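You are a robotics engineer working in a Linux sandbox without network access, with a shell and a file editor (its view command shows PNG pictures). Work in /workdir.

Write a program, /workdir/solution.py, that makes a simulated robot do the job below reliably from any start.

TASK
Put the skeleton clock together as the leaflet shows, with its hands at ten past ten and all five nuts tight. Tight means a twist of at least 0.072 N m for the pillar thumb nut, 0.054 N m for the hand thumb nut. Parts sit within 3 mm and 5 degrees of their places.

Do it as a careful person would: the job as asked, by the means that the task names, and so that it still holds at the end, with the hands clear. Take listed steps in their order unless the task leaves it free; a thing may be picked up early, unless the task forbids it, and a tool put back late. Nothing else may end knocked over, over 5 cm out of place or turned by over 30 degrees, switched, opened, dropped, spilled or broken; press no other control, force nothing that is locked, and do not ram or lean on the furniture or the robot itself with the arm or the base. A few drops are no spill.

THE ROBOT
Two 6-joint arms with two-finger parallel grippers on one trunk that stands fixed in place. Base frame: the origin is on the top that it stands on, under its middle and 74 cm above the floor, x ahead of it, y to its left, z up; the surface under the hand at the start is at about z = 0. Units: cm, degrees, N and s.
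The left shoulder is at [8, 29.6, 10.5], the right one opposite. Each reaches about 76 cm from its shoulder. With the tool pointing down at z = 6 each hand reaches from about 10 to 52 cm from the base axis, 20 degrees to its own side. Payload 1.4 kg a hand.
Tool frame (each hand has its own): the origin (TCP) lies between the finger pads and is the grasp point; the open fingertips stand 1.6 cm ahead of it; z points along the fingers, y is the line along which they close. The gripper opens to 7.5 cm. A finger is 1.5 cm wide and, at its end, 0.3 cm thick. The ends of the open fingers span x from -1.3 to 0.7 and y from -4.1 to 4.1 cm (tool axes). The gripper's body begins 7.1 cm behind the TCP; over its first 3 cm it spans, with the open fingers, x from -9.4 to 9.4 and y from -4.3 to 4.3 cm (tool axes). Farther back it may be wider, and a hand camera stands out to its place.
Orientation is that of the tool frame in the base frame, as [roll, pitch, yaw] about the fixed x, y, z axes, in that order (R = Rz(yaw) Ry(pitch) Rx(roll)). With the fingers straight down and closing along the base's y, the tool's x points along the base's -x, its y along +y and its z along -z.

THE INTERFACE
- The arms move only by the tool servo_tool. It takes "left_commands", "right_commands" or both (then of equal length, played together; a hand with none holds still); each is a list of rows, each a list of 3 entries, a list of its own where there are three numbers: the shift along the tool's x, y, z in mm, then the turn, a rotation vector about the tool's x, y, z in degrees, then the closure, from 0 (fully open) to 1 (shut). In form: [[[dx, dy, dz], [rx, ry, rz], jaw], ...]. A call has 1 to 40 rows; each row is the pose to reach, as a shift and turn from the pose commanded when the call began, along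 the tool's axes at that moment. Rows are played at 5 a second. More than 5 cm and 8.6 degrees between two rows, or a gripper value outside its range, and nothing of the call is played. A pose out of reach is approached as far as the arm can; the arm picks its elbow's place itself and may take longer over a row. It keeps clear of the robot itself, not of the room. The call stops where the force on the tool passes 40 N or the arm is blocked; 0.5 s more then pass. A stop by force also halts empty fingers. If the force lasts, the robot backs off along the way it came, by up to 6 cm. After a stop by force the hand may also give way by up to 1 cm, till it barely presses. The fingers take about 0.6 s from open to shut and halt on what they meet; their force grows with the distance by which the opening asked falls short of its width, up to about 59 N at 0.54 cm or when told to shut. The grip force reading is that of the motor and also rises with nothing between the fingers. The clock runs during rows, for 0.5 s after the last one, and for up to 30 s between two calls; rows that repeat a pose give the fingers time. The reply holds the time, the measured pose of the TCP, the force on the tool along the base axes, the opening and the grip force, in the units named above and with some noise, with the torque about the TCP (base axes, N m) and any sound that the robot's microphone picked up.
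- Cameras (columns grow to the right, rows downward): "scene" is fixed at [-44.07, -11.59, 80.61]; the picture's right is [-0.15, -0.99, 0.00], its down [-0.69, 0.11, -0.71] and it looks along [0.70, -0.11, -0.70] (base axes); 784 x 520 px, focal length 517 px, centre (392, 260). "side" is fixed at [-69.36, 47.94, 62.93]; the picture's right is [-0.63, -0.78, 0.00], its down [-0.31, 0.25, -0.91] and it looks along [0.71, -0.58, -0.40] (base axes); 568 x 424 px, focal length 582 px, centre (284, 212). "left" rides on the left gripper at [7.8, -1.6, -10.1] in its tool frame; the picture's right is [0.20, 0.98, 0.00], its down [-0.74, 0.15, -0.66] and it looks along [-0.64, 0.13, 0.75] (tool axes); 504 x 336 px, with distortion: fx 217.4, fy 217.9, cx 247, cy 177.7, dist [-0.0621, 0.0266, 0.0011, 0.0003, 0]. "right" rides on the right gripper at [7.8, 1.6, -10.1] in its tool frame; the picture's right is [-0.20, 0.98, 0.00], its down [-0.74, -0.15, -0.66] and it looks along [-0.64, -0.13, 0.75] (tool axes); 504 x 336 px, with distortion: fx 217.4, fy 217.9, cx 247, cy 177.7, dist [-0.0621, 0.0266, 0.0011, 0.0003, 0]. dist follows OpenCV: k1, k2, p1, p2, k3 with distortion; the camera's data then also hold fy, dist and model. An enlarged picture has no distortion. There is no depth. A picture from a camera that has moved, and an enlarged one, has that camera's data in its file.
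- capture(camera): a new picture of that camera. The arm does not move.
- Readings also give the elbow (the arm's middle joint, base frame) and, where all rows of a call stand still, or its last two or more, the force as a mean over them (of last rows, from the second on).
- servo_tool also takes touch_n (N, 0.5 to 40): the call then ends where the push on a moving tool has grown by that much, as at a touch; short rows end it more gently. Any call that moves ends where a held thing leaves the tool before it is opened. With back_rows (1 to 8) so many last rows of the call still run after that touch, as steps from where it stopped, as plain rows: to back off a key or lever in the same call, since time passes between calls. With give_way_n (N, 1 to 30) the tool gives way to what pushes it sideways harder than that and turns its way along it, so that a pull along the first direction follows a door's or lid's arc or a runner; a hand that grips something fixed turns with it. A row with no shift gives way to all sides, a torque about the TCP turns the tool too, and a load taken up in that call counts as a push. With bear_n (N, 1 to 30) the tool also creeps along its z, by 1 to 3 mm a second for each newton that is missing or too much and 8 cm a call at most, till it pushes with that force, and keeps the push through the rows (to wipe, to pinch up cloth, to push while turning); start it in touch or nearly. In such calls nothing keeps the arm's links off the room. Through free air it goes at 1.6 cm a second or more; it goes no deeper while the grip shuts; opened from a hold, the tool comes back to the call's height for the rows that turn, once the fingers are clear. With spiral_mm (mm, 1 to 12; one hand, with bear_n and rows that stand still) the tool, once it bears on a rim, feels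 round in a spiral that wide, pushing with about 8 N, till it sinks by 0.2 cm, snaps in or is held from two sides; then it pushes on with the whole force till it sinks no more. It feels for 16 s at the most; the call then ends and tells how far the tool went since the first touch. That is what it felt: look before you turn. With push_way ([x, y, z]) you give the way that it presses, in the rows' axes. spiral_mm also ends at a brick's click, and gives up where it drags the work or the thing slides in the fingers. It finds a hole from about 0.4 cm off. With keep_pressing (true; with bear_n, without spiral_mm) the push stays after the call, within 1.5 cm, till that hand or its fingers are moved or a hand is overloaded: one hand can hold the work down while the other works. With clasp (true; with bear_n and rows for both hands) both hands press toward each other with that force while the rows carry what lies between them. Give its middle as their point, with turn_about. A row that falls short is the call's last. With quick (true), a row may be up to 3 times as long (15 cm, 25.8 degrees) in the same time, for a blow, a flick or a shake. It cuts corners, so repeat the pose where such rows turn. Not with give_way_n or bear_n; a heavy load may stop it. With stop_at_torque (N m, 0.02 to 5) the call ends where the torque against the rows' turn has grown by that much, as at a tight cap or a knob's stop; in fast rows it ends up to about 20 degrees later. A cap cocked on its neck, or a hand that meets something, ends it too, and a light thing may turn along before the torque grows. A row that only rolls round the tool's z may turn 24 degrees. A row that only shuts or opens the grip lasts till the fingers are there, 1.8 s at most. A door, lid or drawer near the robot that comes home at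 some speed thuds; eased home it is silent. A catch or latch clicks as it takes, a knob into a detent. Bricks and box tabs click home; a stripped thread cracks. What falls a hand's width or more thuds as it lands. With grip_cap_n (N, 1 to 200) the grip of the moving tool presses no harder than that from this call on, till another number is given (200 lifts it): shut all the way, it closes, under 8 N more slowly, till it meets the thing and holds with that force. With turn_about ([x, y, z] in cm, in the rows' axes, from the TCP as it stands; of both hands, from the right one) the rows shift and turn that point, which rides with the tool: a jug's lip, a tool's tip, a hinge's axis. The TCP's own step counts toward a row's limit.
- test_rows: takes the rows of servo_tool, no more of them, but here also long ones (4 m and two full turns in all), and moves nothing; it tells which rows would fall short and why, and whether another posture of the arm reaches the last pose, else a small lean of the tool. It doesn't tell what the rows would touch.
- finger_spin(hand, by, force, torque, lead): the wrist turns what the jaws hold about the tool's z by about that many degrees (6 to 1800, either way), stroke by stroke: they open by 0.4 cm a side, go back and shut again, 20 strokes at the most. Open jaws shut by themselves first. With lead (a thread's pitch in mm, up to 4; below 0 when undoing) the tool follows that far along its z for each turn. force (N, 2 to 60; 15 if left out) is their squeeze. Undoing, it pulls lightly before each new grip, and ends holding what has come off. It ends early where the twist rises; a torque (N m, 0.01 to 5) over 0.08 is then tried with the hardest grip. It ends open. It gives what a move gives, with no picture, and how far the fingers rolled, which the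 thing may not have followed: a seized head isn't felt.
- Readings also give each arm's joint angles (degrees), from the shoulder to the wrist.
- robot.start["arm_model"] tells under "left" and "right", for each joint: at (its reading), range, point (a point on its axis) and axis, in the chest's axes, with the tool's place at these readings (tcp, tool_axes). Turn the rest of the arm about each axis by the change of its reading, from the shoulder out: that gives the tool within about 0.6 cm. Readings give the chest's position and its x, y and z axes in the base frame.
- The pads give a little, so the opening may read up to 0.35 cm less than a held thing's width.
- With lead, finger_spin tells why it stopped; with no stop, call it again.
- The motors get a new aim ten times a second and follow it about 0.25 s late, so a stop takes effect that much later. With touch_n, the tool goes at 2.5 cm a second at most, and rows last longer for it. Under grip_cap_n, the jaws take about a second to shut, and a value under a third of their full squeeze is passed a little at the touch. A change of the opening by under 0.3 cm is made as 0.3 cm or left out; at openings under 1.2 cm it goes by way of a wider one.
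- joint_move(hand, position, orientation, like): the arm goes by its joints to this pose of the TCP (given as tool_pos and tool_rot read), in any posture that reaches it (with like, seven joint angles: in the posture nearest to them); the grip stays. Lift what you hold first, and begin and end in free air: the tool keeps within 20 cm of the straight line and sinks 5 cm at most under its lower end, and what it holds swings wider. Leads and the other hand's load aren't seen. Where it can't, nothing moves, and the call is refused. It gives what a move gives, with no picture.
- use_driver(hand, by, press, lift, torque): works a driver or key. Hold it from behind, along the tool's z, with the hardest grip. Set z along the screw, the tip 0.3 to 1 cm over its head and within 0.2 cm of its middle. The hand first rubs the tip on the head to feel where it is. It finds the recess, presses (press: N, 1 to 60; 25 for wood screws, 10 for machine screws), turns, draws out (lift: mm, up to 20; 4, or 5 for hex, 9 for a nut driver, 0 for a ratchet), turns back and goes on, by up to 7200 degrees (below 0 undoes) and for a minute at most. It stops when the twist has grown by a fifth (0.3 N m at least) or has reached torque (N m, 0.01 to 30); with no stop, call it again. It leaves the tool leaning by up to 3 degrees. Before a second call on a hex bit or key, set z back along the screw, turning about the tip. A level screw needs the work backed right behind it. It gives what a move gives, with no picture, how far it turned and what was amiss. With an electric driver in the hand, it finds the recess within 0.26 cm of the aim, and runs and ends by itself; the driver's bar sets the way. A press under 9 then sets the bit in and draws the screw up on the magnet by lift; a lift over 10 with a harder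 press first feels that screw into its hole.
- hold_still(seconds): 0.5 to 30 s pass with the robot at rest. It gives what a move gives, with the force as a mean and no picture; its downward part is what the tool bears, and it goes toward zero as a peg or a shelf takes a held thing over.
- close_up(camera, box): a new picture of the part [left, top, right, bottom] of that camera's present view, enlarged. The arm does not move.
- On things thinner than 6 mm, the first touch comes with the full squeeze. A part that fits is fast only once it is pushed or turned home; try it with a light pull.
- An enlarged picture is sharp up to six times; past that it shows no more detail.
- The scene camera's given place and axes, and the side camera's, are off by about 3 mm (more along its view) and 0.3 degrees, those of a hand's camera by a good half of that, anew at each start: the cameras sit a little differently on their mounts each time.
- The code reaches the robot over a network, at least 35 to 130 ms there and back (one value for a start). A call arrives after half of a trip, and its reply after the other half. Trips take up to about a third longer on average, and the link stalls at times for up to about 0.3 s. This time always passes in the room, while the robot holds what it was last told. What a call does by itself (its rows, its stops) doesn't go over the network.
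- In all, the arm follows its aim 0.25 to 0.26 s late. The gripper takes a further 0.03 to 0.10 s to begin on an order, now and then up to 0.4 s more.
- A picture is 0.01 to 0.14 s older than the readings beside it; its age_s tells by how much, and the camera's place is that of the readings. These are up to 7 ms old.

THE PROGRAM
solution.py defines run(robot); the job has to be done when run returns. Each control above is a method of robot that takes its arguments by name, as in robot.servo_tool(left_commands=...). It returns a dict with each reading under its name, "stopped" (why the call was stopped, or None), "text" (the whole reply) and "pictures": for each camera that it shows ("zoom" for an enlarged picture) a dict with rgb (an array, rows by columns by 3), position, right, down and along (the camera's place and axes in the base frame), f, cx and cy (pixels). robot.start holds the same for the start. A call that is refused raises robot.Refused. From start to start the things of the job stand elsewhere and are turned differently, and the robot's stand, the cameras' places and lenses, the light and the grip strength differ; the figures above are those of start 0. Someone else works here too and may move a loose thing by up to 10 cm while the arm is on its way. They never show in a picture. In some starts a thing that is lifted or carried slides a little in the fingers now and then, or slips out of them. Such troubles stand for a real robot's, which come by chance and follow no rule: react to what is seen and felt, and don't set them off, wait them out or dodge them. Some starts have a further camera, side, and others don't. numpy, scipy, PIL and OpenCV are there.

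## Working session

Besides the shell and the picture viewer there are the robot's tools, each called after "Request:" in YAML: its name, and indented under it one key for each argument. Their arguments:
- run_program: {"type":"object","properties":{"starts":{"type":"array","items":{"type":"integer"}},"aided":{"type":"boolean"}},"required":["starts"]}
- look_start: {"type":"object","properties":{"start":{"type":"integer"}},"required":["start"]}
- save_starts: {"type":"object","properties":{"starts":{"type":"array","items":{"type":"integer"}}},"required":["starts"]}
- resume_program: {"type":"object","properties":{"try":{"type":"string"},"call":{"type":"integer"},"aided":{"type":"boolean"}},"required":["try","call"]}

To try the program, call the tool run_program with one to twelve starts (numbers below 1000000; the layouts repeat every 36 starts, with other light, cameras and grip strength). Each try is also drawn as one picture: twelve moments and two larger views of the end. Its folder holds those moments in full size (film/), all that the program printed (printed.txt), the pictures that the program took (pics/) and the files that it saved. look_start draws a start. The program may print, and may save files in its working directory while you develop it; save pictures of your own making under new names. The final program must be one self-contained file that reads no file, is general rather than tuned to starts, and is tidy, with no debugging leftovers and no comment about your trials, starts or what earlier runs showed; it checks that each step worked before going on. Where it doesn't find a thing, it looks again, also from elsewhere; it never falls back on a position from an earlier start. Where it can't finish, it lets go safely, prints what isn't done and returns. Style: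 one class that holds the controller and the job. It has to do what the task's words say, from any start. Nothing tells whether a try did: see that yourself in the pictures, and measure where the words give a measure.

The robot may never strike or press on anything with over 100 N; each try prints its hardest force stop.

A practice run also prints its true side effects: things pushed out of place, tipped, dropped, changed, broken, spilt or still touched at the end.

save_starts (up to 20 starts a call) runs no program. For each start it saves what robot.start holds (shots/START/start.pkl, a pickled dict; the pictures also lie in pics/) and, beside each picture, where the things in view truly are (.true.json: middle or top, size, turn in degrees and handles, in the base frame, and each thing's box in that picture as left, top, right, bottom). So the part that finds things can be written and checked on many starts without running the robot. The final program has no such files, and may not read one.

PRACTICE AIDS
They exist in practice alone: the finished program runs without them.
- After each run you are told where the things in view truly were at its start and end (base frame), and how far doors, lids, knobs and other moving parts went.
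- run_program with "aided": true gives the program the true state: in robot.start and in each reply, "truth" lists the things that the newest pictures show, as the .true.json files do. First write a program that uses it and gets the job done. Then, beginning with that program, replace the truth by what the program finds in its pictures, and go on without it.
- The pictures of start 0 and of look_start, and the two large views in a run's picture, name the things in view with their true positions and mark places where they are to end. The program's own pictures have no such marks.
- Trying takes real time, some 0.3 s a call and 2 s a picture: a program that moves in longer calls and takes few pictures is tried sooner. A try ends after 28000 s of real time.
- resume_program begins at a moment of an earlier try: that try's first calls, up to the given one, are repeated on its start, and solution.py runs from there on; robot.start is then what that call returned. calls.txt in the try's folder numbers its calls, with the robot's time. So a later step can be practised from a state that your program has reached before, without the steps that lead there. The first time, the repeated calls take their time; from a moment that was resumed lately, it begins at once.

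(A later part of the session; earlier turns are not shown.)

```bash
cd /workdir; cat src/10_geom.py src/20_vision.py
```

```text
import cv2
import numpy as np
from scipy.spatial import ConvexHull
from scipy.spatial.distance import cdist
from scipy.spatial.transform import Rotation

UP = np.array([0.0, 0.0, 1.0])


# ---------------------------------------------------------------- rigid motions (cm, radians)

def unit(v):
    v = np.asarray(v, float)
    return v / max(np.linalg.norm(v), 1e-12)


def spin(vector):
    return cv2.Rodrigues(np.asarray(vector, float))[0]


def turn_of(matrix):
    return Rotation.from_matrix(matrix[:3, :3]).as_rotvec()


def about(axis, angle):
    """The turn about a coordinate axis; an array of angles gives an array of turns."""
    i, j = (axis + 1) % 3, (axis + 2) % 3
    turn = np.zeros(np.shape(angle) + (3, 3))
    turn[..., axis, axis] = 1
    turn[..., i, i] = turn[..., j, j] = np.cos(angle)
    turn[..., j, i], turn[..., i, j] = np.sin(angle), -np.sin(angle)
    return turn


def rx(angle):
    return about(0, angle)


def ry(angle):
    return about(1, angle)


def rz(angle):
    return about(2, angle)


def pose(place=(0, 0, 0), axes=np.eye(3)):
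    t = np.zeros(np.broadcast_shapes(np.shape(place)[:-1], axes.shape[:-2]) + (4, 4))
    t[..., :3, :3], t[..., :3, 3], t[..., 3, 3] = axes, place, 1
    return t


def inverse(t):
    return np.linalg.inv(t)


def carry(t, points):
    moved = np.asarray(points, float) @ np.swapaxes(t[..., :3, :3], -1, -2)
    return moved + (t[..., None, :3, 3] if t.ndim > 2 and np.ndim(points) > 1 else t[..., :3, 3])


def shifted(t, by):
    return pose(t[..., :3, 3] + by, t[..., :3, :3])


def nudged(t, step):
    """The pose shifted by step[:3] and turned about its own origin by step[3:], in outer axes."""
    return pose(t[:3, 3] + step[:3], spin(step[3:]) @ t[:3, :3])


def gap(a, b):
    """The step that nudges pose a into pose b."""
    return np.concatenate([b[:3, 3] - a[:3, 3], turn_of(b[:3, :3] @ a[:3, :3].T)])


def swing(a, b):
    """The least turn that takes direction a to direction b."""
    axis = np.cross(a, b)
    return spin(unit(axis) * np.arctan2(np.linalg.norm(axis), np.dot(a, b)))


def wrap(a):
    return (a + np.pi) % (2 * np.pi) - np.pi


def heading(t):
    flat = swing(t[:3, 2], UP) @ t[:3, 0]
    return np.arctan2(flat[1], flat[0])


def lean(t):
    return np.degrees(np.arccos(np.clip(t[2, 2], -1, 1)))


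def skew(v):
    return np.array([[0, -v[2], v[1]], [v[2], 0, -v[0]], [-v[1], v[0], 0]])


def loose(across, height=None, tilt=0.0, turn=None):
    """A pose covariance from deviations in cm and degrees."""
    height, turn = across if height is None else height, tilt if turn is None else turn
    return np.diag(np.maximum([across, across, height, *np.radians([tilt, tilt, turn])], 1e-4) ** 2)


def passed_on(spread, pivot, at):
    """The covariance of pose `at`, given that of a frame `pivot` (in its own axes) to which it is tied."""
    link = np.kron(np.eye(2), pivot[:3, :3])
    link[:3, 3:] = -skew(at[:3, 3] - pivot[:3, 3]) @ pivot[:3, :3]
    return link @ spread @ link.T


# ---------------------------------------------------------------- pictures and edge models

class View:
    """An undistorted picture with its camera; `frame` has the columns right, down, along."""

    def __init__(self, picture, frame=None):
        self.rgb = picture["rgb"]
        self.f = picture["f"]
        self.centre = np.array([picture["cx"], picture["cy"]]) - 0.5
        axes = np.array([picture["right"], picture["down"], picture["along"]], float).T
        self.told = pose(picture["position"], Rotation.from_matrix(axes).as_matrix())
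        self.frame = self.told if frame is None else frame
        self.size = np.array(self.rgb.shape[1::-1])
        self.hidden = []
        self._tones = {}

    def project(self, points):
        local = carry(inverse(self.frame), points)
        depth = np.maximum(local[..., 2:], 0.1)
        return local[..., :2] / depth * self.f + self.centre

    def rays(self, pixels):
        flat = (np.asarray(pixels, float) - self.centre) / self.f
        return np.concatenate([flat, np.ones_like(flat[..., :1])], -1) @ self.frame[:3, :3].T

    def on_level(self, pixels, z=0.0):
        ray = self.rays(pixels)
        return self.frame[:3, 3] + ray * (z - self.frame[2, 3]) / np.minimum(ray[..., 2:], -1e-3)

    def scale(self, point):
        """Pixels to the cm at that point."""
        return self.f / max((point - self.frame[:3, 3]) @ self.frame[:3, 2], 1.0)

    def inside(self, pixels, border=3):
        return np.all((pixels > border) & (pixels < self.size - 1 - border), -1)

    def tones(self, blur=0.8):
        """Log brightness with stressed colour differences, which the light's strength hardly changes."""
        if blur not in self._tones:
            logs = np.log(cv2.GaussianBlur(self.rgb.astype(np.float32), (0, 0), blur) + 12)
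            mix = np.array([[0.33, 0.34, 0.33], [1.0, -1.0, 0.0], [0.35, 0.35, -0.7]], np.float32)
            self._tones[blur] = cv2.transform(logs, mix)
        return self._tones[blur]

    def sample(self, pixels, blur=0.8):
        grid = pixels.reshape(len(pixels), -1, 2).astype(np.float32)
        values = cv2.remap(self.tones(blur), grid, None, cv2.INTER_LINEAR, borderMode=cv2.BORDER_REPLICATE)
        return values.reshape(pixels.shape[:-1] + (3,))


def block(corners, stuff, lines=()):
    """A convex body and those of its edges (start, end, sharpness) that show in pictures."""
    corners = np.array(corners, float)
    faces = np.unique(ConvexHull(corners).equations.round(5), axis=0)
    return corners, faces, stuff, [(np.array(a, float), np.array(b, float), w) for a, b, w in lines]


def slab(outline, bottom, top, stuff, edges="t"):
    lines = [((*a, z), (*b, z), 1.0 if letter in edges else 0.3)
             for letter, z in (("t", top), ("b", bottom)) if letter in edges.lower()
             for a, b in zip(outline, list(outline[1:]) + [outline[0]])]
    return block([(x, y, z) for x, y in outline for z in (bottom, top)], stuff, lines)


def bar(x0, x1, y0, y1, bottom, top, stuff, edges="t"):
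    return slab([(x0, y0), (x1, y0), (x1, y1), (x0, y1)], bottom, top, stuff, edges)


class Solid:
    """A rigid thing made of upright tubes and convex blocks.

    A tube is (x, y, bottom, top, radius, bore, stuff, edges); `edges` names those that show in
    pictures: t(op rim), b(ottom rim), s(ides), h(ole); capitals stand for toothed or rounded rims.
    """

    def __init__(self, tubes=(), blocks=()):
        self.tubes, self.blocks = list(tubes), list(blocks)
        self.round = np.array([t[:6] for t in self.tubes], float).reshape(-1, 6)
        ring = np.array([(np.cos(a), np.sin(a), 0) for a in np.arange(16) * np.pi / 8])
        self.pieces = [(np.vstack([ring * r + (x, y, lo), ring * r + (x, y, hi)]), stuff)
                       for x, y, lo, hi, r, _, stuff, _ in self.tubes] + [(b[0], b[2]) for b in self.blocks]
        self.corners = np.vstack([corners for corners, _ in self.pieces])
        self.middle = (self.corners.min(0) + self.corners.max(0)) / 2
        self.radius = np.linalg.norm(self.corners - self.middle, axis=1).max()

    def outline(self, eye, spacing):
        """Edge points, their directions and their sharpness, for an eye in the solid's own frame."""
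        points, ways, sharp = [], [], []

        def line(a, b, weight=1.0):
            length = np.linalg.norm(b - a)
            n = int(round(length / spacing))
            if n:
                points.append(a + np.outer((np.arange(n) + 0.5) / n, b - a))
                ways.append(np.tile((b - a) / length, (n, 1)))
                sharp.append(np.full(n, weight))

        def circle(x, y, z, r, weight=1.0):
            n = max(int(2 * np.pi * r / spacing), 6)
            c, s = np.cos(np.arange(n) * 2 * np.pi / n), np.sin(np.arange(n) * 2 * np.pi / n)
            points.append(np.stack([x + r * c, y + r * s, np.full(n, z)], 1))
            ways.append(np.stack([-s, c, np.zeros(n)], 1))
            sharp.append(np.full(n, weight))

        for x, y, lo, hi, r, bore, _, edges in self.tubes:
            for letter, z in (("t", hi), ("b", lo)):
                if letter in edges.lower():
                    circle(x, y, z, r, 1.0 if letter in edges else 0.3)
                if "h" in edges and (letter == "t" or eye[2] < lo or hi - lo < bore):
                    circle(x, y, z, bore)
            away = np.hypot(eye[0] - x, eye[1] - y)
            if "s" in edges and away > r:
                for side in (-1, 1):
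                    a = np.arctan2(eye[1] - y, eye[0] - x) + side * np.arccos(r / away)
                    foot = np.array([x + r * np.cos(a), y + r * np.sin(a), lo])
                    line(foot, foot + UP * (hi - lo))
        for _, _, _, lines in self.blocks:
            for a, b, weight in lines:
                line(a, b, weight)
        return np.vstack(points), np.vstack(ways), np.concatenate(sharp)

    def hides(self, points, eye, slack=0.012):
        """Which points lie behind or inside the solid, seen from the eye (all in its own frame)."""
        ray = eye - points
        rise = np.where(np.abs(ray[:, 2]) < 1e-9, 1e-9, ray[:, 2])[:, None]

        def between(lo, hi):
            a, b = (lo + slack - points[:, 2:]) / rise, (hi - slack - points[:, 2:]) / rise
            return np.maximum(np.minimum(a, b), 0), np.minimum(np.maximum(a, b), 1)

        x, y, lo, hi, r, bore = self.round.T
        first, last = between(lo, hi)
        dx, dy = points[:, :1] - x, points[:, 1:2] - y
        aa = (ray[:, :1] ** 2 + ray[:, 1:2] ** 2) + 1e-12
        ab, bb = dx * ray[:, :1] + dy * ray[:, 1:2], dx * dx + dy * dy

        def off(t):
            return (aa * t + 2 * ab) * t + bb

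        hit = ((first < last) & (off(np.clip(-ab / aa, first, last)) < (r - slack) ** 2)
               & (np.maximum(off(first), off(last)) > (bore + slack) ** 2)).any(1)
        for _, faces, _, _ in self.blocks:
            speed = ray @ faces[:, :3].T
            t = -(points @ faces[:, :3].T + faces[:, 3] + slack) / np.where(np.abs(speed) < 1e-9, 1e-9, speed)
            hit |= np.where(speed < -1e-9, t, 0).max(1) < np.where(speed >= -1e-9, t, 1).min(1)
        return hit

    def distance(self, points):
        """How far each point (in the solid's own frame) lies outside it."""
        x, y, lo, hi, r, bore = self.round.T
        out = np.hypot(points[:, :1] - x, points[:, 1:2] - y)
        out = np.maximum(out - r, np.where(bore > 2, bore - out, -1))
        over = np.maximum(lo - points[:, 2:], points[:, 2:] - hi)
        near = (np.hypot(np.maximum(out, 0), np.maximum(over, 0)) + np.minimum(np.maximum(out, over), 0))
        near = near.min(1, initial=99.0)
        for _, faces, _, _ in self.blocks:
            near = np.minimum(near, (points @ faces[:, :3].T + faces[:, 3]).max(1))
        return near


class Balls:
    """A rough body made of spheres, in the base frame."""

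    def __init__(self, centres, radii):
        self.centres, self.radii = centres, radii
        self.middle = centres.mean(0)
        self.radius = (np.linalg.norm(centres - self.middle, axis=1) + radii).max()

    def hides(self, points, eye):
        ray, off = eye - points, self.centres - points[:, None]
        share = np.clip(np.einsum("nk,nmk->nm", ray, off) / (ray ** 2).sum(1)[:, None], 0, 1)
        return (np.linalg.norm(off - share[..., None] * ray[:, None], axis=2) < self.radii).any(1)

    def distance(self, points):
        return (cdist(points, self.centres) - self.radii).min(1)


def visible_edges(view, solid, at, most=500):
    """Edge points of the solid at pose `at` that the view can see: points, pixels, normals, sharpness."""
    eye = carry(inverse(at), view.frame[:3, 3])
    spacing = max(3.0 / view.scale(carry(at, solid.middle)), solid.radius / 80)
    points, ways, sharp = solid.outline(eye, spacing)
    world = carry(at, points)
    keep = np.flatnonzero(view.inside(view.project(world)) & ((world - view.frame[:3, 3]) @ view.frame[:3, 2] > 2))
    if len(keep) > 2 * most:
        keep = keep[np.linspace(0, len(keep) - 1, 2 * most).astype(int)]
    keep = keep[~solid.hides(points[keep], eye)]
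    sight = carry(at, solid.middle) - view.frame[:3, 3]
    for other, place in view.hidden:
        off = carry(place, other.middle) - view.frame[:3, 3]
        if np.linalg.norm(off - sight * np.clip(off @ sight / (sight @ sight), 0, 1)) < other.radius + solid.radius:
            back = inverse(place)
            keep = keep[~other.hides(carry(back, world[keep]), carry(back, view.frame[:3, 3]))]
    pixels = view.project(world[keep])
    way = view.project(world[keep] + 0.01 * ways[keep] @ at[:3, :3].T) - pixels
    way /= np.maximum(np.linalg.norm(way, axis=1), 1e-9)[:, None]
    return points[keep], pixels, way[:, ::-1] * [1, -1], sharp[keep]


def edge_peaks(view, pixels, normals, reach, blur=0.8):
    """Where along each normal the picture has edges of the same direction, and how clear they are."""
    steps = np.arange(-reach - 2, reach + 3)
    across = np.array([-1.5, 0, 1.5]) * max(blur, 1)
    along = normals[:, ::-1] * [1, -1]
    grid = (pixels[:, None, None] + steps[:, None, None] * normals[:, None, None]
            + across[:, None] * along[:, None, None])
    tones = view.sample(grid, blur)
    middle = tones.mean(2)
    rise = np.linalg.norm(middle[:, 2:] - middle[:, :-2], axis=2) / 2
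    askew = np.linalg.norm(tones[:, 1:-1, 2] - tones[:, 1:-1, 0], axis=2) / (2 * across[2])
    a, b, c = rise[:, :-2], rise[:, 1:-1], rise[:, 2:]
    place = steps[2:-2] + np.clip(0.5 * (a - c) / np.minimum(a - 2 * b + c, -1e-9), -0.5, 0.5)
    power = np.maximum(b - 1.5 * askew[:, 1:-1], 0) * max(blur, 1)
    clear = np.where((b > a) & (b >= c), power ** 2 / (power ** 2 + 0.03 ** 2), 0)
    return place, clear


def fit(views, solid, start, spread, reach=0.3, mean=None):
    """Fit the solid's edges to the views.

    `spread` is the 6 x 6 covariance of the pose round `mean`; `reach` (cm) is how far off the edges
    of `start` may lie. Returns the pose, its covariance and the share of edges that were found.
    """
    mean = start if mean is None else mean
    prior = np.linalg.inv(spread)
    at, known, found = start, prior, 0.0
    finest = min(0.7 / v.scale(carry(start, solid.middle)) for v in views)
    stages = [reach / 2]
    while stages[-1] > 1.3 * finest:
        stages.append(max(stages[-1] / 2.2, finest))
    for width in stages + stages[-1:]:
        lines = []
        for view in views:
            points, pixels, normals, sharp = visible_edges(view, solid, at)
            if len(points) > 5:
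                scale = view.scale(carry(at, solid.middle))
                sigma = np.maximum(width * scale, np.where(sharp < 1, max(0.05 * scale, 0.7), 0.7))
                blur = 0.8 if width * scale < 5 else 1.6
                place, clear = edge_peaks(view, pixels, normals, int(2.5 * sigma.max()) + 1, blur)
                lines.append((view, points, pixels, normals, sharp, sigma, place, clear))
        if not lines:
            return start, spread, 0.0
        for _ in range(4):
            known, pull, hits, total = prior.copy(), prior @ gap(at, mean), 0.0, 0.0
            for view, points, pixels, normals, sharp, sigma, place, clear in lines:
                world = carry(at, points)
                now = view.project(world)
                miss = place - ((now - pixels) * normals).sum(1)[:, None]
                likely = clear * np.exp(-0.5 * (miss / sigma[:, None]) ** 2)
                weight = likely.sum(1)
                error = (likely * miss).sum(1) / (weight + 1e-9)
                depth = (world - view.frame[:3, 3]) @ view.frame[:3, 2]
                slope = np.column_stack([normals * view.f, -((now - view.centre) * normals).sum(1)])
                slope = slope / depth[:, None] @ view.frame[:3, :3].T
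                slope = np.hstack([slope, np.cross(world - at[:3, 3], slope)])
                trust = sharp * weight / (weight + 0.25) / sigma ** 2 / 4
                known += slope.T @ (slope * trust[:, None])
                pull += slope.T @ (trust * error)
                hits += (sharp * (clear * np.exp(-0.5 * (miss / (1.6 * sigma[:, None])) ** 2)).max(1)).sum()
                total += sharp.sum()
            at, found = nudged(at, np.linalg.solve(known, pull)), hits / total
    return at, np.linalg.inv(known), found


def edge_maps(view, shrink):
    """How clearly each pixel of the shrunk picture lies near an edge, for eight directions."""
    tones = cv2.resize(view.tones(), None, fx=1 / shrink, fy=1 / shrink, interpolation=cv2.INTER_AREA)
    gx, gy = cv2.Sobel(tones, -1, 1, 0) / 8, cv2.Sobel(tones, -1, 0, 1) / 8
    xx, yy, xy = (gx * gx).sum(2), (gy * gy).sum(2), (gx * gy).sum(2)
    power = xx + yy
    maps = []
    for a in np.arange(8) * np.pi / 8:
        match = ((xx - yy) * np.cos(2 * a) + 2 * xy * np.sin(2 * a)) / (power + 0.03 ** 2)
        maps.append(cv2.GaussianBlur(np.where(match > 0, match ** 3, 0.3 * match).astype(np.float32), (0, 0), 0.9))
    return maps


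def slide(view, solid, guesses, reach, keep=3, grain=0.12):
    """Slide each guess across the picture by up to `reach` cm; the best (score, pose), best first."""
    middle = carry(guesses[0], solid.middle)
    shrink = max(1.0, grain * view.scale(middle))
    span = int(reach * view.scale(middle) / shrink) + 1
    maps = [np.pad(m, span + 2) for m in edge_maps(view, shrink)]
    found = []
    for guess in guesses:
        _, pixels, normals, sharp = visible_edges(view, solid, guess, most=200)
        if len(pixels) < 8:
            continue
        cells = np.round((pixels + 0.5) / shrink - 0.5).astype(int) + 2
        kinds = np.round(np.arctan2(normals[:, 1], normals[:, 0]) / (np.pi / 8)).astype(int) % 8
        score = np.zeros((2 * span + 1, 2 * span + 1), np.float32)
        for (u, v), kind in zip(cells, kinds):
            score += maps[kind][v:v + 2 * span + 1, u:u + 2 * span + 1]
        score /= len(cells)
        rows, columns = np.nonzero(score >= cv2.dilate(score, np.ones((5, 5))))
        centre = carry(guess, solid.middle)
        for i in np.argsort(-score[rows, columns])[:keep]:
            pixel = view.project(centre) + (np.array([columns[i], rows[i]]) - span) * shrink
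            moved = view.frame[:3, 3] + view.rays(pixel) * ((centre - view.frame[:3, 3]) @ view.frame[:3, 2])
            found.append((float(score[rows[i], columns[i]]), shifted(guess, moved - centre)))
    return sorted(found, key=lambda f: -f[0])[:keep]
```

```bash
cd /workdir; cat src/30_shapes.py src/40_arm.py
```

```text
# ---------------------------------------------------------------- the kit and its surroundings

def tube(bottom, top, radius, stuff, edges, bore=0.0, at=(0.0, 0.0)):
    return (*at, bottom, top, radius, bore, stuff, edges)


def mirrored(half):
    return list(half) + [(-x, y) for x, y in reversed(half)]


def wheel(level, radius, inner, stuff, height, pinion):
    """A spoked wheel with a pinion on a steel tube that ends in a hub."""
    return Solid([tube(0, level, 0.49, "steel", "bs"), tube(pinion, pinion + 0.55, 0.66, "steel", "TB"),
                  tube(level, level + 0.18, radius, stuff, "TBh", inner),
                  tube(level - 0.05, height, 0.6, "steel", "tsh", 0.24)])


def clock_hand(collar, bore, neck, spade, tip):
    """A collar with a blade along y; neck, spade and tip are (half width, y) of the blade."""
    return Solid([tube(0, 0.8, collar, "black", "tbsh", bore)],
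                 [slab(mirrored([(0.19, collar - 0.05), neck]), 0, 0.08, "black"),
                  slab(mirrored([neck, spade, tip]), 0, 0.08, "black")])


def thumb_nut(radius, height, stuff):
    return Solid([tube(0, height - 0.08, radius, stuff, "Tbs"),
                  tube(height - 0.08, height, radius - 0.08, stuff, "Th", 0.26)])


PILLARS = [(-6.2, -4.2), (6.2, -4.2), (5.0, 4.2), (-5.0, 4.2)]
PINS = {"barrel": (-3.23, -0.79), "copper": (2.72, 1.31), "anchor": (-1.70, 3.33), "escape": (0.90, 3.33)}
DIAL_PINS = [(-4.4, -1.4), (4.4, -1.4), (0.0, 4.3)]
MINUTE_PIN = (1.96, -1.4)
WASHER, PILLAR_TOP, PIN_TOP, STUD_TOP, ARBOR_TOP = 2.6, 7.1, 5.2, 8.3, 12.7

BOARD = Solid(
    [tube(2.45, PILLAR_TOP, 0.42, "brass", "tbs", at=p) for p in PILLARS]
    + [tube(PILLAR_TOP, STUD_TOP - 0.05, 0.21, "steel", "Tbs", at=p) for p in PILLARS]
    + [tube(2.45, WASHER, 0.51, "steel", "t", at=p) for p in [(0, 0), *PINS.values()]]
    + [tube(WASHER, PIN_TOP - 0.05, 0.2, "steel", "Tbs", at=p) for p in PINS.values()]
    + [tube(WASHER, ARBOR_TOP, 0.2, "steel", "Tbs")],
    [slab(mirrored([(6.97, -7.42), (8.92, -5.47), (8.92, 5.47), (6.97, 7.42)]), 0.4, 2.1, "wood", "TB"),
     slab(mirrored([(7.2, -5.2), (7.2, -2.0), (5.8, 5.4)]), 2.1, 2.45, "brass"),
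     bar(-1.71, 1.71, -6.8, -5.77, 2.1, 2.15, "brass")])

BARREL = Solid([tube(0, 0.33, 2.77, "brass", "TB"), tube(0.33, 1.72, 2.29, "brass", "Tbs"),
                tube(1.72, 2.8, 0.6, "brass", "tbsh", 0.24)])
LARGE_WHEEL = wheel(2.12, 2.46, 1.97, "brass", 3.5, 0.0)
COPPER_WHEEL = wheel(2.62, 2.16, 1.67, "copper", 3.8, 2.0)
ESCAPE_WHEEL = wheel(3.12, 1.47, 1.07, "steel", 4.3, 2.5)
ANCHOR = Solid(
    [tube(0, 3.05, 0.49, "steel", "bs"), tube(3.05, 4.3, 0.6, "steel", "tsh", 0.24)],
    [slab([(x, side * y) for x, y in outline], 3.11, 3.35, "blue", "tb") for side in (1, -1) for outline in
     ([(0.25, 0.6), (1.09, 1.64), (1.3, 1.31), (0.45, 0.27)], [(1.09, 1.64), (1.5, 1.64), (1.65, 1.25), (1.3, 1.31)])])
PLATE = Solid(
    [tube(0.3, 1.22, 0.69, "brass", "tbsh", 0.27), tube(0.3, 1.22, 0.44, "brass", "tbs", at=MINUTE_PIN),
     tube(1.22, 2.26, 0.2, "steel", "Ts", at=MINUTE_PIN)]
    + [tube(0.3, 1.17, 0.2, "steel", "Tbs", at=p) for p in DIAL_PINS]
    + [tube(0.29, 0.3, 0.3, "hole", "t", at=p) for p in PILLARS],
    [bar(-6.9, 6.9, -4.9, -3.5, 0.05, 0.29, "brass", "tB"), bar(-5.7, 5.7, 3.5, 4.9, 0.05, 0.29, "brass", "tB"),
     bar(-0.8, 0.8, -3.5, 3.5, 0.05, 0.29, "brass", "tB")]
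    + [bar(side * x0, side * x1, y0, y1, 0.05, 0.29, "brass", "tB") for side in (1, -1)
       for x0, x1, y0, y1 in ((5.0, 5.7, -3.5, 3.5), (0.8, 5.0, -2.0, -0.8))])
CANNON = Solid([tube(0, 0.45, 0.7, "steel", "TB"), tube(0.45, 2.72, 0.43, "steel", "tbsh", 0.24)])
MINUTE_WHEEL = Solid([tube(0, 0.2, 1.79, "brass", "TBh", 1.265), tube(0, 1.3, 0.67, "steel", "Tsh", 0.24)])
HOUR_WHEEL = Solid([tube(0, 0.2, 1.86, "brass", "TBh", 1.36), tube(0, 1.4, 0.84, "brass", "tbs"),
                    tube(1.4, 2.2, 0.64, "brass", "Tsh", 0.45)])
DIAL = Solid([tube(1.7, 2.48, 5.78, "brass", "Tbs", 3.4), tube(2.48, 2.5, 5.68, "paper", "th", 3.46)]
             + [tube(0, 1.7, 0.52, "brass", "bs", at=p) for p in DIAL_PINS])
HOUR_HAND = clock_hand(0.94, 0.67, (0.14, 2.59), (0.43, 2.91), (0.06, 3.89))
MINUTE_HAND = clock_hand(0.69, 0.24, (0.12, 3.72), (0.25, 4.0), (0.03, 5.41))
PILLAR_NUT = thumb_nut(0.79, 0.9, "brass")
HAND_NUT = thumb_nut(0.63, 1.0, "steel")

LEAFLET_FACE = [(-21.2, -9.65, 0.25), (21.2, -9.65, 0.25), (21.2, 5.5, 26.2), (-21.2, 5.5, 26.2)]
LEAFLET = Solid([], [block(LEAFLET_FACE + [(x, y + 0.3, z - 0.2) for x, y, z in LEAFLET_FACE], "paper",
                           [(LEAFLET_FACE[i - 1], LEAFLET_FACE[i], 1.0) for i in range(4)]),
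                     block([(x, y, z) for x in (-20, 20) for y, z in ((-9, 0), (10, 0), (5.6, 25))], "paper")])
PEG_BOARD = Solid([tube(1.0, 1.8, 0.15, "steel", "", at=(7.6 * i, 7.2 * j)) for i in (-1, 0, 1) for j in (-1, 0, 1)],
                  [bar(-11.5, 11.5, -10.8, 10.8, 0, 1.0, "wood", "tB")])
ARM_BASE = Solid([tube(0, 14, 5.3, "robot", "")], [bar(-4, 4, -10.2, 10.2, 0, 0.6, "robot", "")])
CAMERA_POST = Balls(np.array([(0, 0, 1.0), (-11, 0, 66), *np.linspace((0, 0, 3), (-16, 0, 54), 20),
                              *np.linspace((-16, 0, 57), (-16, 0, 70), 5)]), np.array([6.5, 6] + [2.8] * 25))


class Thing:
    """A shape and the belief about where it is."""

    def __init__(self, name, solid):
        self.name, self.solid = name, solid
        self.at, self.spread = None, None


class Part(Thing):
    """A part of the kit.

    `seat` is its place on the backboard, and `gates` are the heights above that at which it meets a
    pin or pipe. `hold` is the width where it is gripped and the lowest height for the fingertips.
    `bearing` is the turn about its pin that it needs, if any; `twist` is what makes a nut tight.
    """

    def __init__(self, name, solid, place, level, tops, hold, bearing=None, twist=None):
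        super().__init__(name, solid)
        self.seat = pose((*place, level), rz(np.radians(bearing or 0.0)))
        self.gates, (self.width, self.low) = [top - level for top in tops], hold
        self.keyed, self.twist = bearing is not None, twist
        self.seated = False
        self.points = solid.outline(np.array([30.0, 0, 30]), 1.0)[0]


def kit():
    """The parts in the leaflet's order."""
    plate, bush = PILLAR_TOP + 0.3, PILLAR_TOP + 1.22
    return [
        Part("barrel", BARREL, PINS["barrel"], WASHER, [PIN_TOP], (1.2, 1.8)),
        Part("large wheel", LARGE_WHEEL, (0, 0), WASHER, [ARBOR_TOP], (1.2, 2.35)),
        Part("copper wheel", COPPER_WHEEL, PINS["copper"], WASHER, [PIN_TOP], (1.2, 2.85)),
        Part("anchor", ANCHOR, PINS["anchor"], WASHER, [PIN_TOP], (1.2, 3.35), bearing=0),
        Part("escape wheel", ESCAPE_WHEEL, PINS["escape"], WASHER, [PIN_TOP], (1.2, 3.35)),
        Part("front plate", PLATE, (0, 0), PILLAR_TOP, [ARBOR_TOP, STUD_TOP], (1.4, 0.3), bearing=0),
        *[Part(f"pillar nut {i + 1}", PILLAR_NUT, place, plate, [STUD_TOP], (1.6, 0.05), twist=0.072)
          for i, place in enumerate(PILLARS)],
        Part("minute wheel", MINUTE_WHEEL, MINUTE_PIN, bush, [PILLAR_TOP + 2.4], (1.2, 0.25)),
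        Part("cannon pinion", CANNON, (0, 0), bush, [ARBOR_TOP], (0.86, 1.5)),
        Part("hour wheel", HOUR_WHEEL, (0, 0), bush + 0.5, [ARBOR_TOP, bush + 2.7], (1.7, 0.4)),
        Part("dial", DIAL, (0, 0), plate, [PILLAR_TOP + 1.3], (2.4, 1.4), bearing=0),
        Part("hour hand", HOUR_HAND, (0, 0), bush + 1.9, [ARBOR_TOP, bush + 2.7], (1.9, 0.05), bearing=55),
        Part("minute hand", MINUTE_HAND, (0, 0), bush + 2.7, [ARBOR_TOP], (1.4, 0.05), bearing=-60),
        Part("hand nut", HAND_NUT, (0, 0), bush + 3.5, [ARBOR_TOP], (1.3, 0.05), twist=0.054),
    ]


# ---------------------------------------------------------------- the arms

FLIP = np.diag([-1.0, 1.0, -1.0])
UPPER_ARM, FOREARM, WRIST, REACH = 26.4, np.array([24.5, 0, 6.0]), 7.4, np.array([-4.4, 0, -16.625])
LOWEST, HIGHEST = np.radians([[-145, -86, -74, -170, -86, -116], [145, 116, 83, -3.5, 86, 116]])
TIP = 1.55


def fingers(width):
    """Both fingers at that opening, in the tool's frame."""
    blocks = []
    for side in (1, -1):
        tip, knee, root = [[(x, side * (width / 2 + y), z) for x, y in ((0.66, inner), (0.66, outer), (far, outer), (far, inner))]
                           for z, inner, outer, far in ((1.46, 0, 0.26, -0.54), (-1.18, 0.08, 0.73, -2.85), (-5.6, 0.38, 2.57, -6.86))]
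        blocks.append(block(tip + knee, "robot", [(tip[1], knee[1], 1), (tip[3], knee[3], 1), (tip[0], tip[3], 1), (tip[0], tip[1], 1)]))
        blocks.append(block(knee + root, "robot", [(knee[1], root[1], 1), (knee[3], np.add(knee[3], root[3]) / 2, 1)]))
    return Solid([], blocks)


def gripper_balls(width, camera):
    """Spheres (x, y, z, radius) that fill the gripper, in the tool's frame."""
    balls = [(-4.4, 0, -12, 3.2), (-4.4, 0, -16.5, 3.2), (8.5, camera[1], -11.5, 2.0),
             (5, camera[1], -12.5, 1.3), (1.5, camera[1], -12.5, 1.3)]
    for x in (-8.3, -5.7, -3.1, -0.6):
        balls += [(x, y, -8.5, 1.6) for y in (-3, 0, 3)] + [(x, side * (width / 2 + 1.2), -6.6, 1.5) for side in (1, -1)]
    for z in (1.45, 1.0, 0.5, 0.0, -0.6, -1.2, -1.9, -2.7, -3.6, -4.7):
        r = np.interp(-z, [-1.45, 1.2, 5.6], [0.15, 0.37, 1.25])
        far = np.interp(-z, [-1.6, 3.8, 5.6], [-0.6, -5.5, -9.5]) + r
        balls += [(x, side * (width / 2 + r), z, r) for side in (1, -1) for x in (0.66 - r, (0.66 - r + far) / 2, far)]
    return np.array(balls)


class Arm:
    """One arm's geometry and state. Joint angles are true ones, unless they are called read or aimed."""

    def __init__(self, name, start):
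        self.name = name
        self.base = np.array(start["arm_model"][name]["point"][0]) * [1, 1, 0] + np.array(start["chest position"]) * UP
        self.offset, self.shift = np.zeros(6), np.zeros(6)
        self.mount = inverse(told_pose(start, name)) @ View(start["pictures"][name]).told
        self.band = np.radians([[0.25, 0.9, 0.7, 0.7, 0.6, 0.65], [0.25, 1.15, 1.3, 0.6, 0.6, 0.65]])
        self.read = self.aim = self.mark = self.solve(told_pose(start, name))
        self.way = np.ones(6)
        self.width = self.opening = min(start[name + "_width"], 7.5)
        self.held = self.grasp = self.goal = self.landing = None

    @property
    def joints(self):
        return self.read + self.offset

    @property
    def tool(self):
        return self.place(self.joints)

    def camera(self, joints):
        return self.place(joints) @ nudged(self.mount, self.shift)

    def sway(self, joints, at):
        """How a pose that is tied to the camera moves with each joint and with the camera's mount."""
        seen = inverse(self.camera(joints)) @ at
        cameras = [*self.camera(joints + 1e-4 * np.eye(6)),
                   *(self.place(joints) @ nudged(self.mount, self.shift + step) for step in 1e-4 * np.eye(6))]
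        return np.array([gap(at, camera @ seen) for camera in cameras]).T / 1e-4

    def links(self, joints):
        """Shoulder, elbow, end of the forearm, the wrist's frame before its roll, and the tool's pose."""
        yaw, (upper, fore, wrist) = rz(joints[..., 0]), np.moveaxis(np.cumsum(joints[..., 1:4], -1), -1, 0)
        shoulder = self.base + 2 * yaw[..., 0]
        elbow = shoulder + UPPER_ARM * (yaw @ ry(upper))[..., 2]
        end = elbow + yaw @ ry(fore) @ FOREARM
        axes = yaw @ ry(wrist)
        hand = pose(end - WRIST * axes[..., 2], axes @ rx(joints[..., 4]))
        axes = hand[..., :3, :3] @ rz(joints[..., 5])
        return shoulder, elbow, end, hand, pose(hand[..., :3, 3] + axes @ REACH, axes @ FLIP)

    def place(self, joints):
        return self.links(joints)[-1]

    def solve(self, tool):
        """The joint angles for tool poses; NaN where they are out of reach."""
        axes = tool[..., :3, :3] @ FLIP
        x, y, z = np.moveaxis(tool[..., :3, 3] - axes @ REACH - self.base, -1, 0)
        yaw = np.arctan2(y, x)
        m = rz(-yaw) @ axes
        pitch = np.arctan2(m[..., 0, 2], m[..., 2, 2])
        out, up, fore = np.hypot(x, y) - 2 + WRIST * np.sin(pitch), z + WRIST * np.cos(pitch), np.linalg.norm(FOREARM)
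        bend = (out ** 2 + up ** 2 - UPPER_ARM ** 2 - fore ** 2) / (2 * UPPER_ARM * fore)
        bend = np.arccos(np.where(np.abs(bend) <= 1, bend, np.nan))
        upper = np.arctan2(out, up) - np.arctan2(fore * np.sin(bend), UPPER_ARM + fore * np.cos(bend))
        elbow = bend - np.arctan2(FOREARM[0], FOREARM[2])
        return np.stack([yaw, upper, elbow, pitch - upper - elbow, -np.arcsin(np.clip(m[..., 1, 2], -1, 1)),
                         np.arctan2(m[..., 1, 0], m[..., 1, 1])], -1)

    def slack(self, joints):
        """How far (degrees) the nearest joint is from its end; negative beyond it."""
        read = joints - self.offset
        room = np.minimum(read - LOWEST, HIGHEST - read).min(-1)
        return np.degrees(np.nan_to_num(room, nan=-1.0))

    def balls(self, joints, width):
        """Centres and radii of spheres that fill the arm; the gripper's come first."""
        shoulder, elbow, end, hand, tool = self.links(joints)
        grip = gripper_balls(width, self.mount[:3, 3])
        wrist = carry(hand, [(0, 0, 0), (5.3, 0, 0), (2.5, 4, 6), (2.5, -4, 6)])
        limbs = np.stack([a + (b - a) * share for a, b in ((end, elbow), (elbow, shoulder))
                          for share in np.arange(5) / 5], -2)
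        return (np.concatenate([carry(tool, grip[:, :3]), wrist, limbs], -2),
                np.concatenate([grip[:, 3], [3.5, 3.7, 4, 4], [4.5] * 5, [6, 5.5, 4.5, 4.5, 4.5]]))


def told_pose(reply, name):
    return pose(reply[name + "_tool_pos"], Rotation.from_euler("xyz", reply[name + "_tool_rot"], degrees=True).as_matrix())
```

```bash
cd /workdir; cat src/50_control.py src/60_look.py
```

```text
# ---------------------------------------------------------------- the controller and the job

PITCHES = np.radians([-55, -45, -35, -25, -12, 0, 8, 16, 24, 32, 40, 48, 56])
YAWS = np.radians(np.arange(0, 360, 15))
PLAY = np.radians(0.17)
FLOOR = 5.0


class Trouble(Exception):
    """A step did not work out."""


class ClockMaker:
    def __init__(self, robot):
        self.robot, self.reply = robot, robot.start
        self.random = np.random.default_rng(0)
        self.arms = [Arm(name, robot.start) for name in ("left", "right")]
        self.lenses = {name: View(picture) for name, picture in robot.start["pictures"].items()}
        self.board = Thing("backboard", BOARD)
        self.leaflet = Thing("leaflet", LEAFLET)
        self.peg_board = Thing("peg board", PEG_BOARD)
        self.parts = kit()
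        self.things = [self.board, self.leaflet, self.peg_board, *self.parts]
        self.walls = np.zeros((0, 4))
        arm_doubt = [*np.radians([1.5, 2, 2.5, 3, 3, 3]), 0.17, 0.17, 0.17, *np.radians([0.2] * 3)]
        self.doubt = np.diag(np.array(arm_doubt * 2 + [0.6, 0.6, 0.05, 0.001, 0.001, 0.02]) ** 2)

    # ------------------------------------------------------------ joint control

    def call(self, control, **arguments):
        reply = getattr(self.robot, control)(**arguments)
        self.reply = {**self.reply, **reply}
        for arm in self.arms:
            if arm.name + "_tool_pos" in reply:
                arm.read, arm.width = arm.solve(told_pose(reply, arm.name)), reply[arm.name + "_width"]
            if arm.held:
                arm.held.at = arm.tool @ arm.grasp
        return reply

    def take_aim(self, arm):
        """Make the commanded pose a known one: the one the arm is in."""
        told, aim = self.reply, arm.read
        self.call("joint_move", hand=arm.name, position=list(told[arm.name + "_tool_pos"]),
                  orientation=list(told[arm.name + "_tool_rot"]))
        arm.aim = arm.mark = aim

    def play(self, arm, aims, **options):
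        """Command these read joint angles one row after another; True unless the robot stopped."""
        rows = [arm.aim]
        for aim in aims:
            step = gap(arm.place(rows[-1]), arm.place(aim))
            count = int(max(np.linalg.norm(step[:3]) / 4.6, np.degrees(np.linalg.norm(step[3:])) / 8.0)) + 1
            rows += list(np.linspace(rows[-1], aim, count + 1)[1:])
        for first in range(1, len(rows), 40):
            steps = inverse(arm.place(arm.aim)) @ arm.place(np.array(rows[first:first + 40]))
            commands = [[(10 * s[:3, 3]).tolist(), np.degrees(turn_of(s)).tolist(), 1 - arm.opening / 7.5] for s in steps]
            reply = self.call("servo_tool", **{arm.name + "_commands": commands}, **options)
            arm.aim = rows[first + len(steps) - 1]
            if reply["stopped"] or "short" in reply["text"]:
                self.take_aim(arm)
                return False
        return True

    def follow(self, arm, path, **options):
        """Pass one set of joint angles a row, each joint's aim ahead of it by what its friction takes."""
        aims = []
        for read in np.array(path) - arm.offset:
            gain = (read - arm.mark) * arm.way
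            turned = gain < -np.radians(0.08)
            arm.way, arm.mark = np.where(turned, -arm.way, arm.way), np.where(turned | (gain > 0), read, arm.mark)
            aims.append(read + np.where(arm.way > 0, arm.band[0], -arm.band[1]))
        arm.goal, arm.landing = arm.place(path[-1]), None
        return self.play(arm, np.clip(aims + aims[-1:], LOWEST - 0.025, HIGHEST + 0.025), **options)

    def paced(self, arm, route, pace):
        """Rows along the route of joint angles, about `pace` cm apart, easing in and out."""
        route = np.array(route)
        tools = arm.place(route)
        lengths = [max(np.linalg.norm(g[:3]), 28 * np.linalg.norm(g[3:]), 20 * np.abs(b - a).max(), 1e-6)
                   for g, a, b in zip(map(gap, tools, tools[1:]), route, route[1:])]
        marks = np.concatenate([[0], np.cumsum(lengths)])
        count = int(marks[-1] / pace) + 3
        speeds = np.minimum(np.minimum(np.arange(1, count + 1) / 3, np.arange(count, 0, -1) / 3), 1)
        places = np.cumsum(speeds) / speeds.sum() * marks[-1]
        return list(np.stack([np.interp(places, marks, joint) for joint in route.T], 1))

    def line(self, arm, start, goal):
        """Joint angles along the straight way between two tool poses, as far as the arm reaches."""
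        step = gap(start, goal)
        shares = np.linspace(0, 1, int(np.linalg.norm(step[:3]) / 0.5) + 2)
        route = arm.solve(np.array([nudged(start, share * step) for share in shares]))
        return route[:max(np.argmin([*(arm.slack(route) > -1.0), False]), 1)]

    def glide(self, arm, goal, pace=0.5, **options):
        """Go on in a straight line from the last goal."""
        return self.follow(arm, self.paced(arm, np.repeat(self.line(arm, arm.goal, goal), 2, 0), pace), **options)

    def stroke(self, arm, goal, rise=2.5):
        """Come down to the pose with every joint turning one way, so that friction holds each back repeatably."""
        if arm.landing is not None:
            short = np.clip((arm.landing - arm.read) * arm.way, -0.012, 0.012)
            arm.band = np.clip(arm.band + 0.8 * short * [arm.way > 0, arm.way < 0], -0.005, 0.04)
        route = self.line(arm, goal, shifted(goal, UP * rise))[::-1]
        if len(route) < 3:
            raise Trouble("out of reach")
        way = np.where(route[-1] - route[-3] > -2e-4, 1, -1)
        extra = -way * np.maximum(np.radians([0.8, 1.1, 1.1, 1.4, 1.4, 1.4]) - way * (route[-1] - route[0]), 0)
        top = route[0] + extra
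        rows = self.paced(arm, [arm.joints, top], 1.5) + [top]
        for left, aside in zip((0.97, 0.84, 0.68, 0.52, 0.36, 0.24, 0.12, 0), (0.9, 0.6, 0.3, 0.1, 0, 0, 0, 0)):
            rows.append([np.interp(1 - left, np.linspace(0, 1, len(route)), joint) for joint in route.T] + aside * extra)
        arm.mark = arm.read
        if not self.follow(arm, rows):
            raise Trouble("the arm was stopped on its way down")
        arm.landing = route[-1] - arm.offset

    def set_jaws(self, arm, opening, **options):
        arm.opening = min(opening, 7.5)
        self.play(arm, [arm.aim] * 2, **options)

    # ------------------------------------------------------------ keeping clear

    def bodies(self, skip=()):
        """Shape and pose of the known things and of the robot, but for those in `skip`."""
        found = [(thing.solid, thing.at) for thing in self.things if thing.at is not None and thing not in skip]
        found += [(Balls(*arm.balls(arm.joints, arm.width)), np.eye(4)) for arm in self.arms if arm not in skip]
        return found + [(ARM_BASE, pose(arm.base * [1, 1, 0])) for arm in self.arms if arm not in skip] + [(CAMERA_POST, np.eye(4))]

    def clearance(self, arm, joints, width, floor=0.0, skip=(), laden=False):
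        """For each set of joint angles, the least gap between the arm and anything else, up to 4 cm."""
        centres, radii = arm.balls(joints, width)
        own = np.linalg.norm(centres[:, :5, None] - centres[:, None, -5:], axis=3) - radii[:5, None] - radii[-5:]
        if laden and arm.held:
            load = carry(arm.place(joints) @ arm.grasp, arm.held.points)
            centres, radii = np.concatenate([load, centres], 1), np.concatenate([np.zeros(load.shape[1]), radii])
        radii = np.broadcast_to(radii, centres.shape[:2])
        room = np.minimum(centres[..., 2] - radii - floor, (centres @ self.walls[:, :3].T + self.walls[:, 3]).min(2, initial=99) - radii)
        on_base = ARM_BASE.distance(centres[:, :-10].reshape(-1, 3) - arm.base * [1, 1, 0]).reshape(len(joints), -1)
        room[:, :-10] = np.minimum(room[:, :-10], on_base - radii[:, :-10] - 1.0)
        low, high = centres.min((0, 1)) - 10, centres.max((0, 1)) + 10
        for body, at in self.bodies([arm, arm.held, *skip]):
            middle = carry(at, body.middle)
            if np.linalg.norm(np.clip(middle, low, high) - middle) < body.radius:
                near = ((centres - middle) ** 2).sum(2) < (radii + body.radius + 4) ** 2
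                if near.any():
                    room[near] = np.minimum(room[near], body.distance(carry(inverse(at), centres[near])) - radii[near])
        return np.minimum(np.minimum(room.min(1), own.min((1, 2))), 4.0)

    def route(self, arm, goal, margin):
        """Joint angles that lead to the goal clear of everything (two trees grown toward each other)."""
        ends = np.array([arm.joints, goal])
        width = max(arm.width, arm.opening)
        spare = self.clearance(arm, ends, width, FLOOR, laden=True) - 0.25
        scale = np.array([40, 40, 35, 25, 20, 10.0])

        def free(a, b):
            way = np.linspace(a, b, int(np.linalg.norm((b - a) * scale) / 1.5) + 2)
            away = np.linalg.norm((way[:, None] - ends) * scale, axis=2)
            need = np.minimum((spare + 0.12 * away).min(1), margin)
            return all((self.clearance(arm, way[part], width, FLOOR, laden=True) > need[part]).all()
                       for part in (slice(2, None, 5), slice(None)) if len(way[part]))

        trees, path = [[(ends[0], None)], [(ends[1], None)]], list(ends) if free(*ends) else None
        for turn in range(1500):
            if path:
                break
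            near = ends[0] + self.random.uniform() * (ends[1] - ends[0]) if turn % 3 else ends[turn % 2]
            sample = near + self.random.normal(size=6) * np.array([0.3, 0.3, 0.3, 0.35, 0.25, 0.3]) * self.random.uniform(0.2, 1 + turn / 150)
            sample = np.clip(sample, LOWEST + arm.offset + 0.02, HIGHEST + arm.offset - 0.02)
            joined = []
            for tree in trees:
                node = min(tree, key=lambda n: np.linalg.norm((n[0] - sample) * scale))
                if free(node[0], sample):
                    tree.append((sample, node))
                    joined.append(tree[-1])
            if len(joined) == 2:
                halves = [[], []]
                for half, node in zip(halves, joined):
                    while node:
                        half.append(node[0])
                        node = node[1]
                path = halves[0][::-1] + halves[1][1:]
        if not path:
            raise Trouble("no free way for the arm")
        for _ in range(12 * (len(path) > 2)):
            i, j = sorted(self.random.choice(len(path) - 1, 2))
            a, b = (path[k] + self.random.uniform() * (path[k + 1] - path[k]) for k in (i, j))
            if i < j and free(a, b):
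                path = path[:i + 1] + [a, b] + path[j + 1:]
        return path

    def travel(self, arm, goal, margin=2.0):
        for _ in range(3):
            path = self.route(arm, goal, margin)
            arm.mark = arm.read
            if self.follow(arm, self.paced(arm, path, 2.2 if arm.held else 3.2)):
                return
        raise Trouble("the arm was stopped on its way")

    def park(self, arm, margin=2.0):
        """Fold the arm up, turned outward as far as there is room."""
        side = np.sign(arm.base[1])
        poses = np.radians([[side * yaw, upper, 5, -15, 0, 0] for yaw in (60, 45, 30, 15, 0, -15) for upper in (-22, -35)])
        goal = poses[np.argmax(self.clearance(arm, poses, arm.width, FLOOR) - 0.02 * np.arange(len(poses)))]
        if np.abs(goal - arm.joints).max() > 0.1:
            self.travel(arm, goal, margin)

    # ------------------------------------------------------------ looking

    def snap(self, camera, points, skip=(), margin=0.5):
        """An enlarged picture of these points, from a fixed camera (by name) or an arm's."""
        arm = camera if isinstance(camera, Arm) else None
        lens = self.lenses[arm.name if arm else camera]
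        if arm:
            lens.frame = arm.camera(arm.joints)
        pixels = np.clip(lens.project(points), 0, lens.size)
        low, high = pixels.min(0), pixels.max(0)
        half = lens.size * np.clip((((high - low) / 2 + margin * lens.scale(np.mean(points, 0))) / lens.size).max(), 1 / 12, 0.5)
        middle = np.clip((low + high) / 2, half, lens.size - half)
        reply = self.call("close_up", camera=arm.name if arm else camera, box=[*map(float, middle - half), *map(float, middle + half)])
        view = View(reply["pictures"]["zoom"], lens.frame)
        if arm:
            arm.read = arm.solve(view.told @ inverse(arm.mount))
            view.frame = arm.camera(arm.joints)
        view.hidden = self.bodies([arm, *skip]) + ([(fingers(arm.width), arm.tool)] if arm else [])
        return view

    def doubt_of(self, arm, at):
        """The covariance of a pose as the arm's camera tells it, from the calibration and the joints' play."""
        first = 12 * self.arms.index(arm)
        sway = arm.sway(arm.joints, at)
        return sway @ (self.doubt[first:first + 12, first:first + 12] + np.diag([PLAY ** 2] * 6 + [0] * 6)) @ sway.T

    def learn(self, arm, miss, slope, noise):
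        """A Kalman step for both arms' joint offsets and camera mounts and for the backboard's pose."""
        gain = self.doubt @ slope.T @ np.linalg.inv(slope @ self.doubt @ slope.T + noise)
        step = gain @ miss
        for one, change in zip(self.arms, step[:24].reshape(2, 12)):
            one.offset, one.shift = one.offset + change[:6], one.shift + change[6:]
        self.doubt = self.doubt - gain @ slope @ self.doubt
        self.place_board(nudged(self.board.at, step[24:]))

    def place_board(self, at):
        for part in self.parts:
            if part.seated:
                part.at = at @ inverse(self.board.at) @ part.at
        self.board.at = at

    def find(self, view, solid, at, spread, turns=(0.0,)):
        """The best fit (pose, covariance, share of edges found) near a pose that is known as `spread` says."""
        middle = carry(at, solid.middle)
        reach = 3 * np.sqrt(np.linalg.eigvalsh(spread[:3, :3])[-1])
        guesses = [at]
        if reach > 0.45:
            grain = min(max(solid.radius / 25, 0.06), 0.25)
            guesses = [guess for _, guess in slide(view, solid, [at @ pose(axes=rz(turn)) for turn in turns], reach, grain=grain)]
            reach = 0.25 + 0.07 * solid.radius * (reach > 2)
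        fits = [fit([view], solid, guess, spread, max(reach, 0.2), mean=at) for guess in guesses]
        return max(fits, key=lambda f: f[2], default=(at, spread, 0.0))

    def see_fingers(self, arm):
        """Learn how the camera sits from where it sees the fingertips."""
        solid = fingers(arm.width)
        view = self.snap(arm, carry(arm.tool, [(x, y, z) for x, z in ((0, 1.5), (-2, -2)) for y in (-2.5, 2.5)]))
        view.hidden = []
        seen, spread, found = self.find(view, solid, arm.tool, loose(0.2, tilt=0.4))
        if found > 0.4:
            slope, first = np.zeros((6, 30)), 12 * self.arms.index(arm)
            slope[:, first + 6:first + 12] = arm.sway(arm.joints, seen)[:, 6:]
            self.learn(arm, gap(seen, arm.tool), slope, 2 * spread + loose(0.02, tilt=1.0))
        return found

    def see_board(self, arm):
        """The backboard's pose as the arm's camera sees it from here; the calibration learns from it."""
        spread = self.doubt_of(arm, self.board.at) + self.doubt[24:, 24:] * (np.trace(self.doubt[:24, :24]) > 0.1) + loose(0.06, tilt=0.1, turn=0.4)
        view = self.snap(arm, carry(self.board.at, BOARD.corners), [self.board], 3 * np.sqrt(spread.diagonal()[:3].max()))
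        seen, spread, found = self.find(view, BOARD, self.board.at, spread, (0, -0.06, 0.06) if spread[5, 5] > 0.03 ** 2 else (0,))
        self.note("board", view, BOARD, seen, found, gap(self.board.at, seen))
        if found < 0.45:
            raise Trouble("the backboard is not where it was")
        relative = inverse(view.frame) @ seen
        slope, first = np.zeros((6, 30)), 12 * self.arms.index(arm)
        sway = arm.sway(arm.joints, seen)
        slope[:, first:first + 12], slope[:, 24:] = sway, -np.eye(6)
        self.doubt[24:, 24:] += loose(0.02, 0, 0, 0.1)
        self.doubt[first:first + 6, first:first + 6] += np.eye(6) * np.radians(0.03) ** 2
        noise = 4 * spread + loose(0.02, tilt=0.08) + PLAY ** 2 * sway[:, :6] @ sway[:, :6].T
        self.learn(arm, gap(seen, self.board.at), slope, noise)
        return arm.camera(arm.joints) @ relative

    def outlooks(self, arm, target, distance, count, margin=3.0):
        """Joint angles, well apart, from which the arm's camera sees the target from about that far."""
        n = 3000
        joints = self.random.uniform(LOWEST + 0.08, HIGHEST - 0.08, (n, 6))
        toward = np.arctan2(*(target - arm.base)[1::-1])
        joints[:, 0], joints[:, 1], joints[:, 4:] = toward + joints[:, 0] / 4, self.random.uniform(-0.6, 1.0, n), joints[:, 4:] * [0.35, 0.45]
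        joints[:, 2:4] = self.random.uniform([-1.0, -1.2], [0.8, -0.12], (n, 2))
        cameras = arm.camera(joints)
        local = np.einsum("nji,nj->ni", cameras[:, :3, :3], target - cameras[:, :3, 3])
        away = np.linalg.norm(local, axis=1)
        steep = (cameras[:, 2, 3] - target[2]) / away
        cost = 3 * np.abs(np.log(away / distance)) + 4 * np.maximum(0.7 - steep, 0) + 0.3 * np.abs(joints - arm.joints).max(1)
        good = (np.abs(local[:, 0]) < 0.55 * local[:, 2]) & (np.abs(local[:, 1] + 0.3 * local[:, 2]) < 0.17 * local[:, 2]) & (arm.slack(joints) > 3)
        order = np.flatnonzero(good)[np.argsort(cost[good])][:80]
        if len(order):
            order = order[self.clearance(arm, joints[order], arm.width, FLOOR, laden=True) > margin]
        chosen = []
        for _ in range(min(count, len(order))):
            apart = np.min([np.linalg.norm(joints[order] - other, axis=1) for other in chosen] or [0 * order], 0)
            chosen.append(joints[order[np.argmax(1.5 * apart - cost[order])]])
        return chosen

    def calibrate(self, arm):
        """Learn the arm's joint offsets and its camera's place from a few views of the backboard."""
        self.set_jaws(arm, 3.0)
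        for i, joints in enumerate(self.outlooks(arm, self.board.at[:3, 3] + 3 * UP, 27, 4, margin=3.9)):
            self.travel(arm, joints, 3.5 if i == 0 else 2.5)
            if i < 2:
                self.see_fingers(arm)
            self.see_board(arm)

    def see_part(self, arm, part):
        """Look at a loose part where it is believed to be; True if it is there."""
        spread = part.spread + self.doubt_of(arm, part.at)
        view = self.snap(arm, carry(part.at, part.solid.corners), [part], 0.3 + 3 * np.sqrt(spread.diagonal()[:3].max()))
        seen, spread, found = self.find(view, part.solid, part.at, spread)
        self.note(part.name, view, part.solid, seen, found, gap(part.at, seen))
        if found > 0.45:
            part.at, part.spread = seen, spread + loose(0.03, tilt=0.2)
        return found > 0.45

    def see_held(self, arm, slack=0.1):
        """Look how the held part sits in the fingers."""
        part = arm.held
        view = self.snap(arm, carry(part.at, part.solid.corners), [part], 0.6)
        spread = passed_on(np.diag([slack, 0.03, slack, 0.012, 0.3 * slack, 0.2 * slack * part.keyed + 1e-3]) ** 2, arm.tool @ pose((0, 0, 1)), part.at)
        seen, _, found = self.find(view, part.solid, arm.tool @ arm.grasp, spread)
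        self.note("held", view, part.solid, seen, found, gap(arm.tool @ arm.grasp, seen))
        if found < 0.4:
            raise Trouble(f"the {part.name} is not in the fingers as it should be")
        part.at, arm.grasp = seen, inverse(arm.tool) @ seen

    def note(self, *_):
        pass
```

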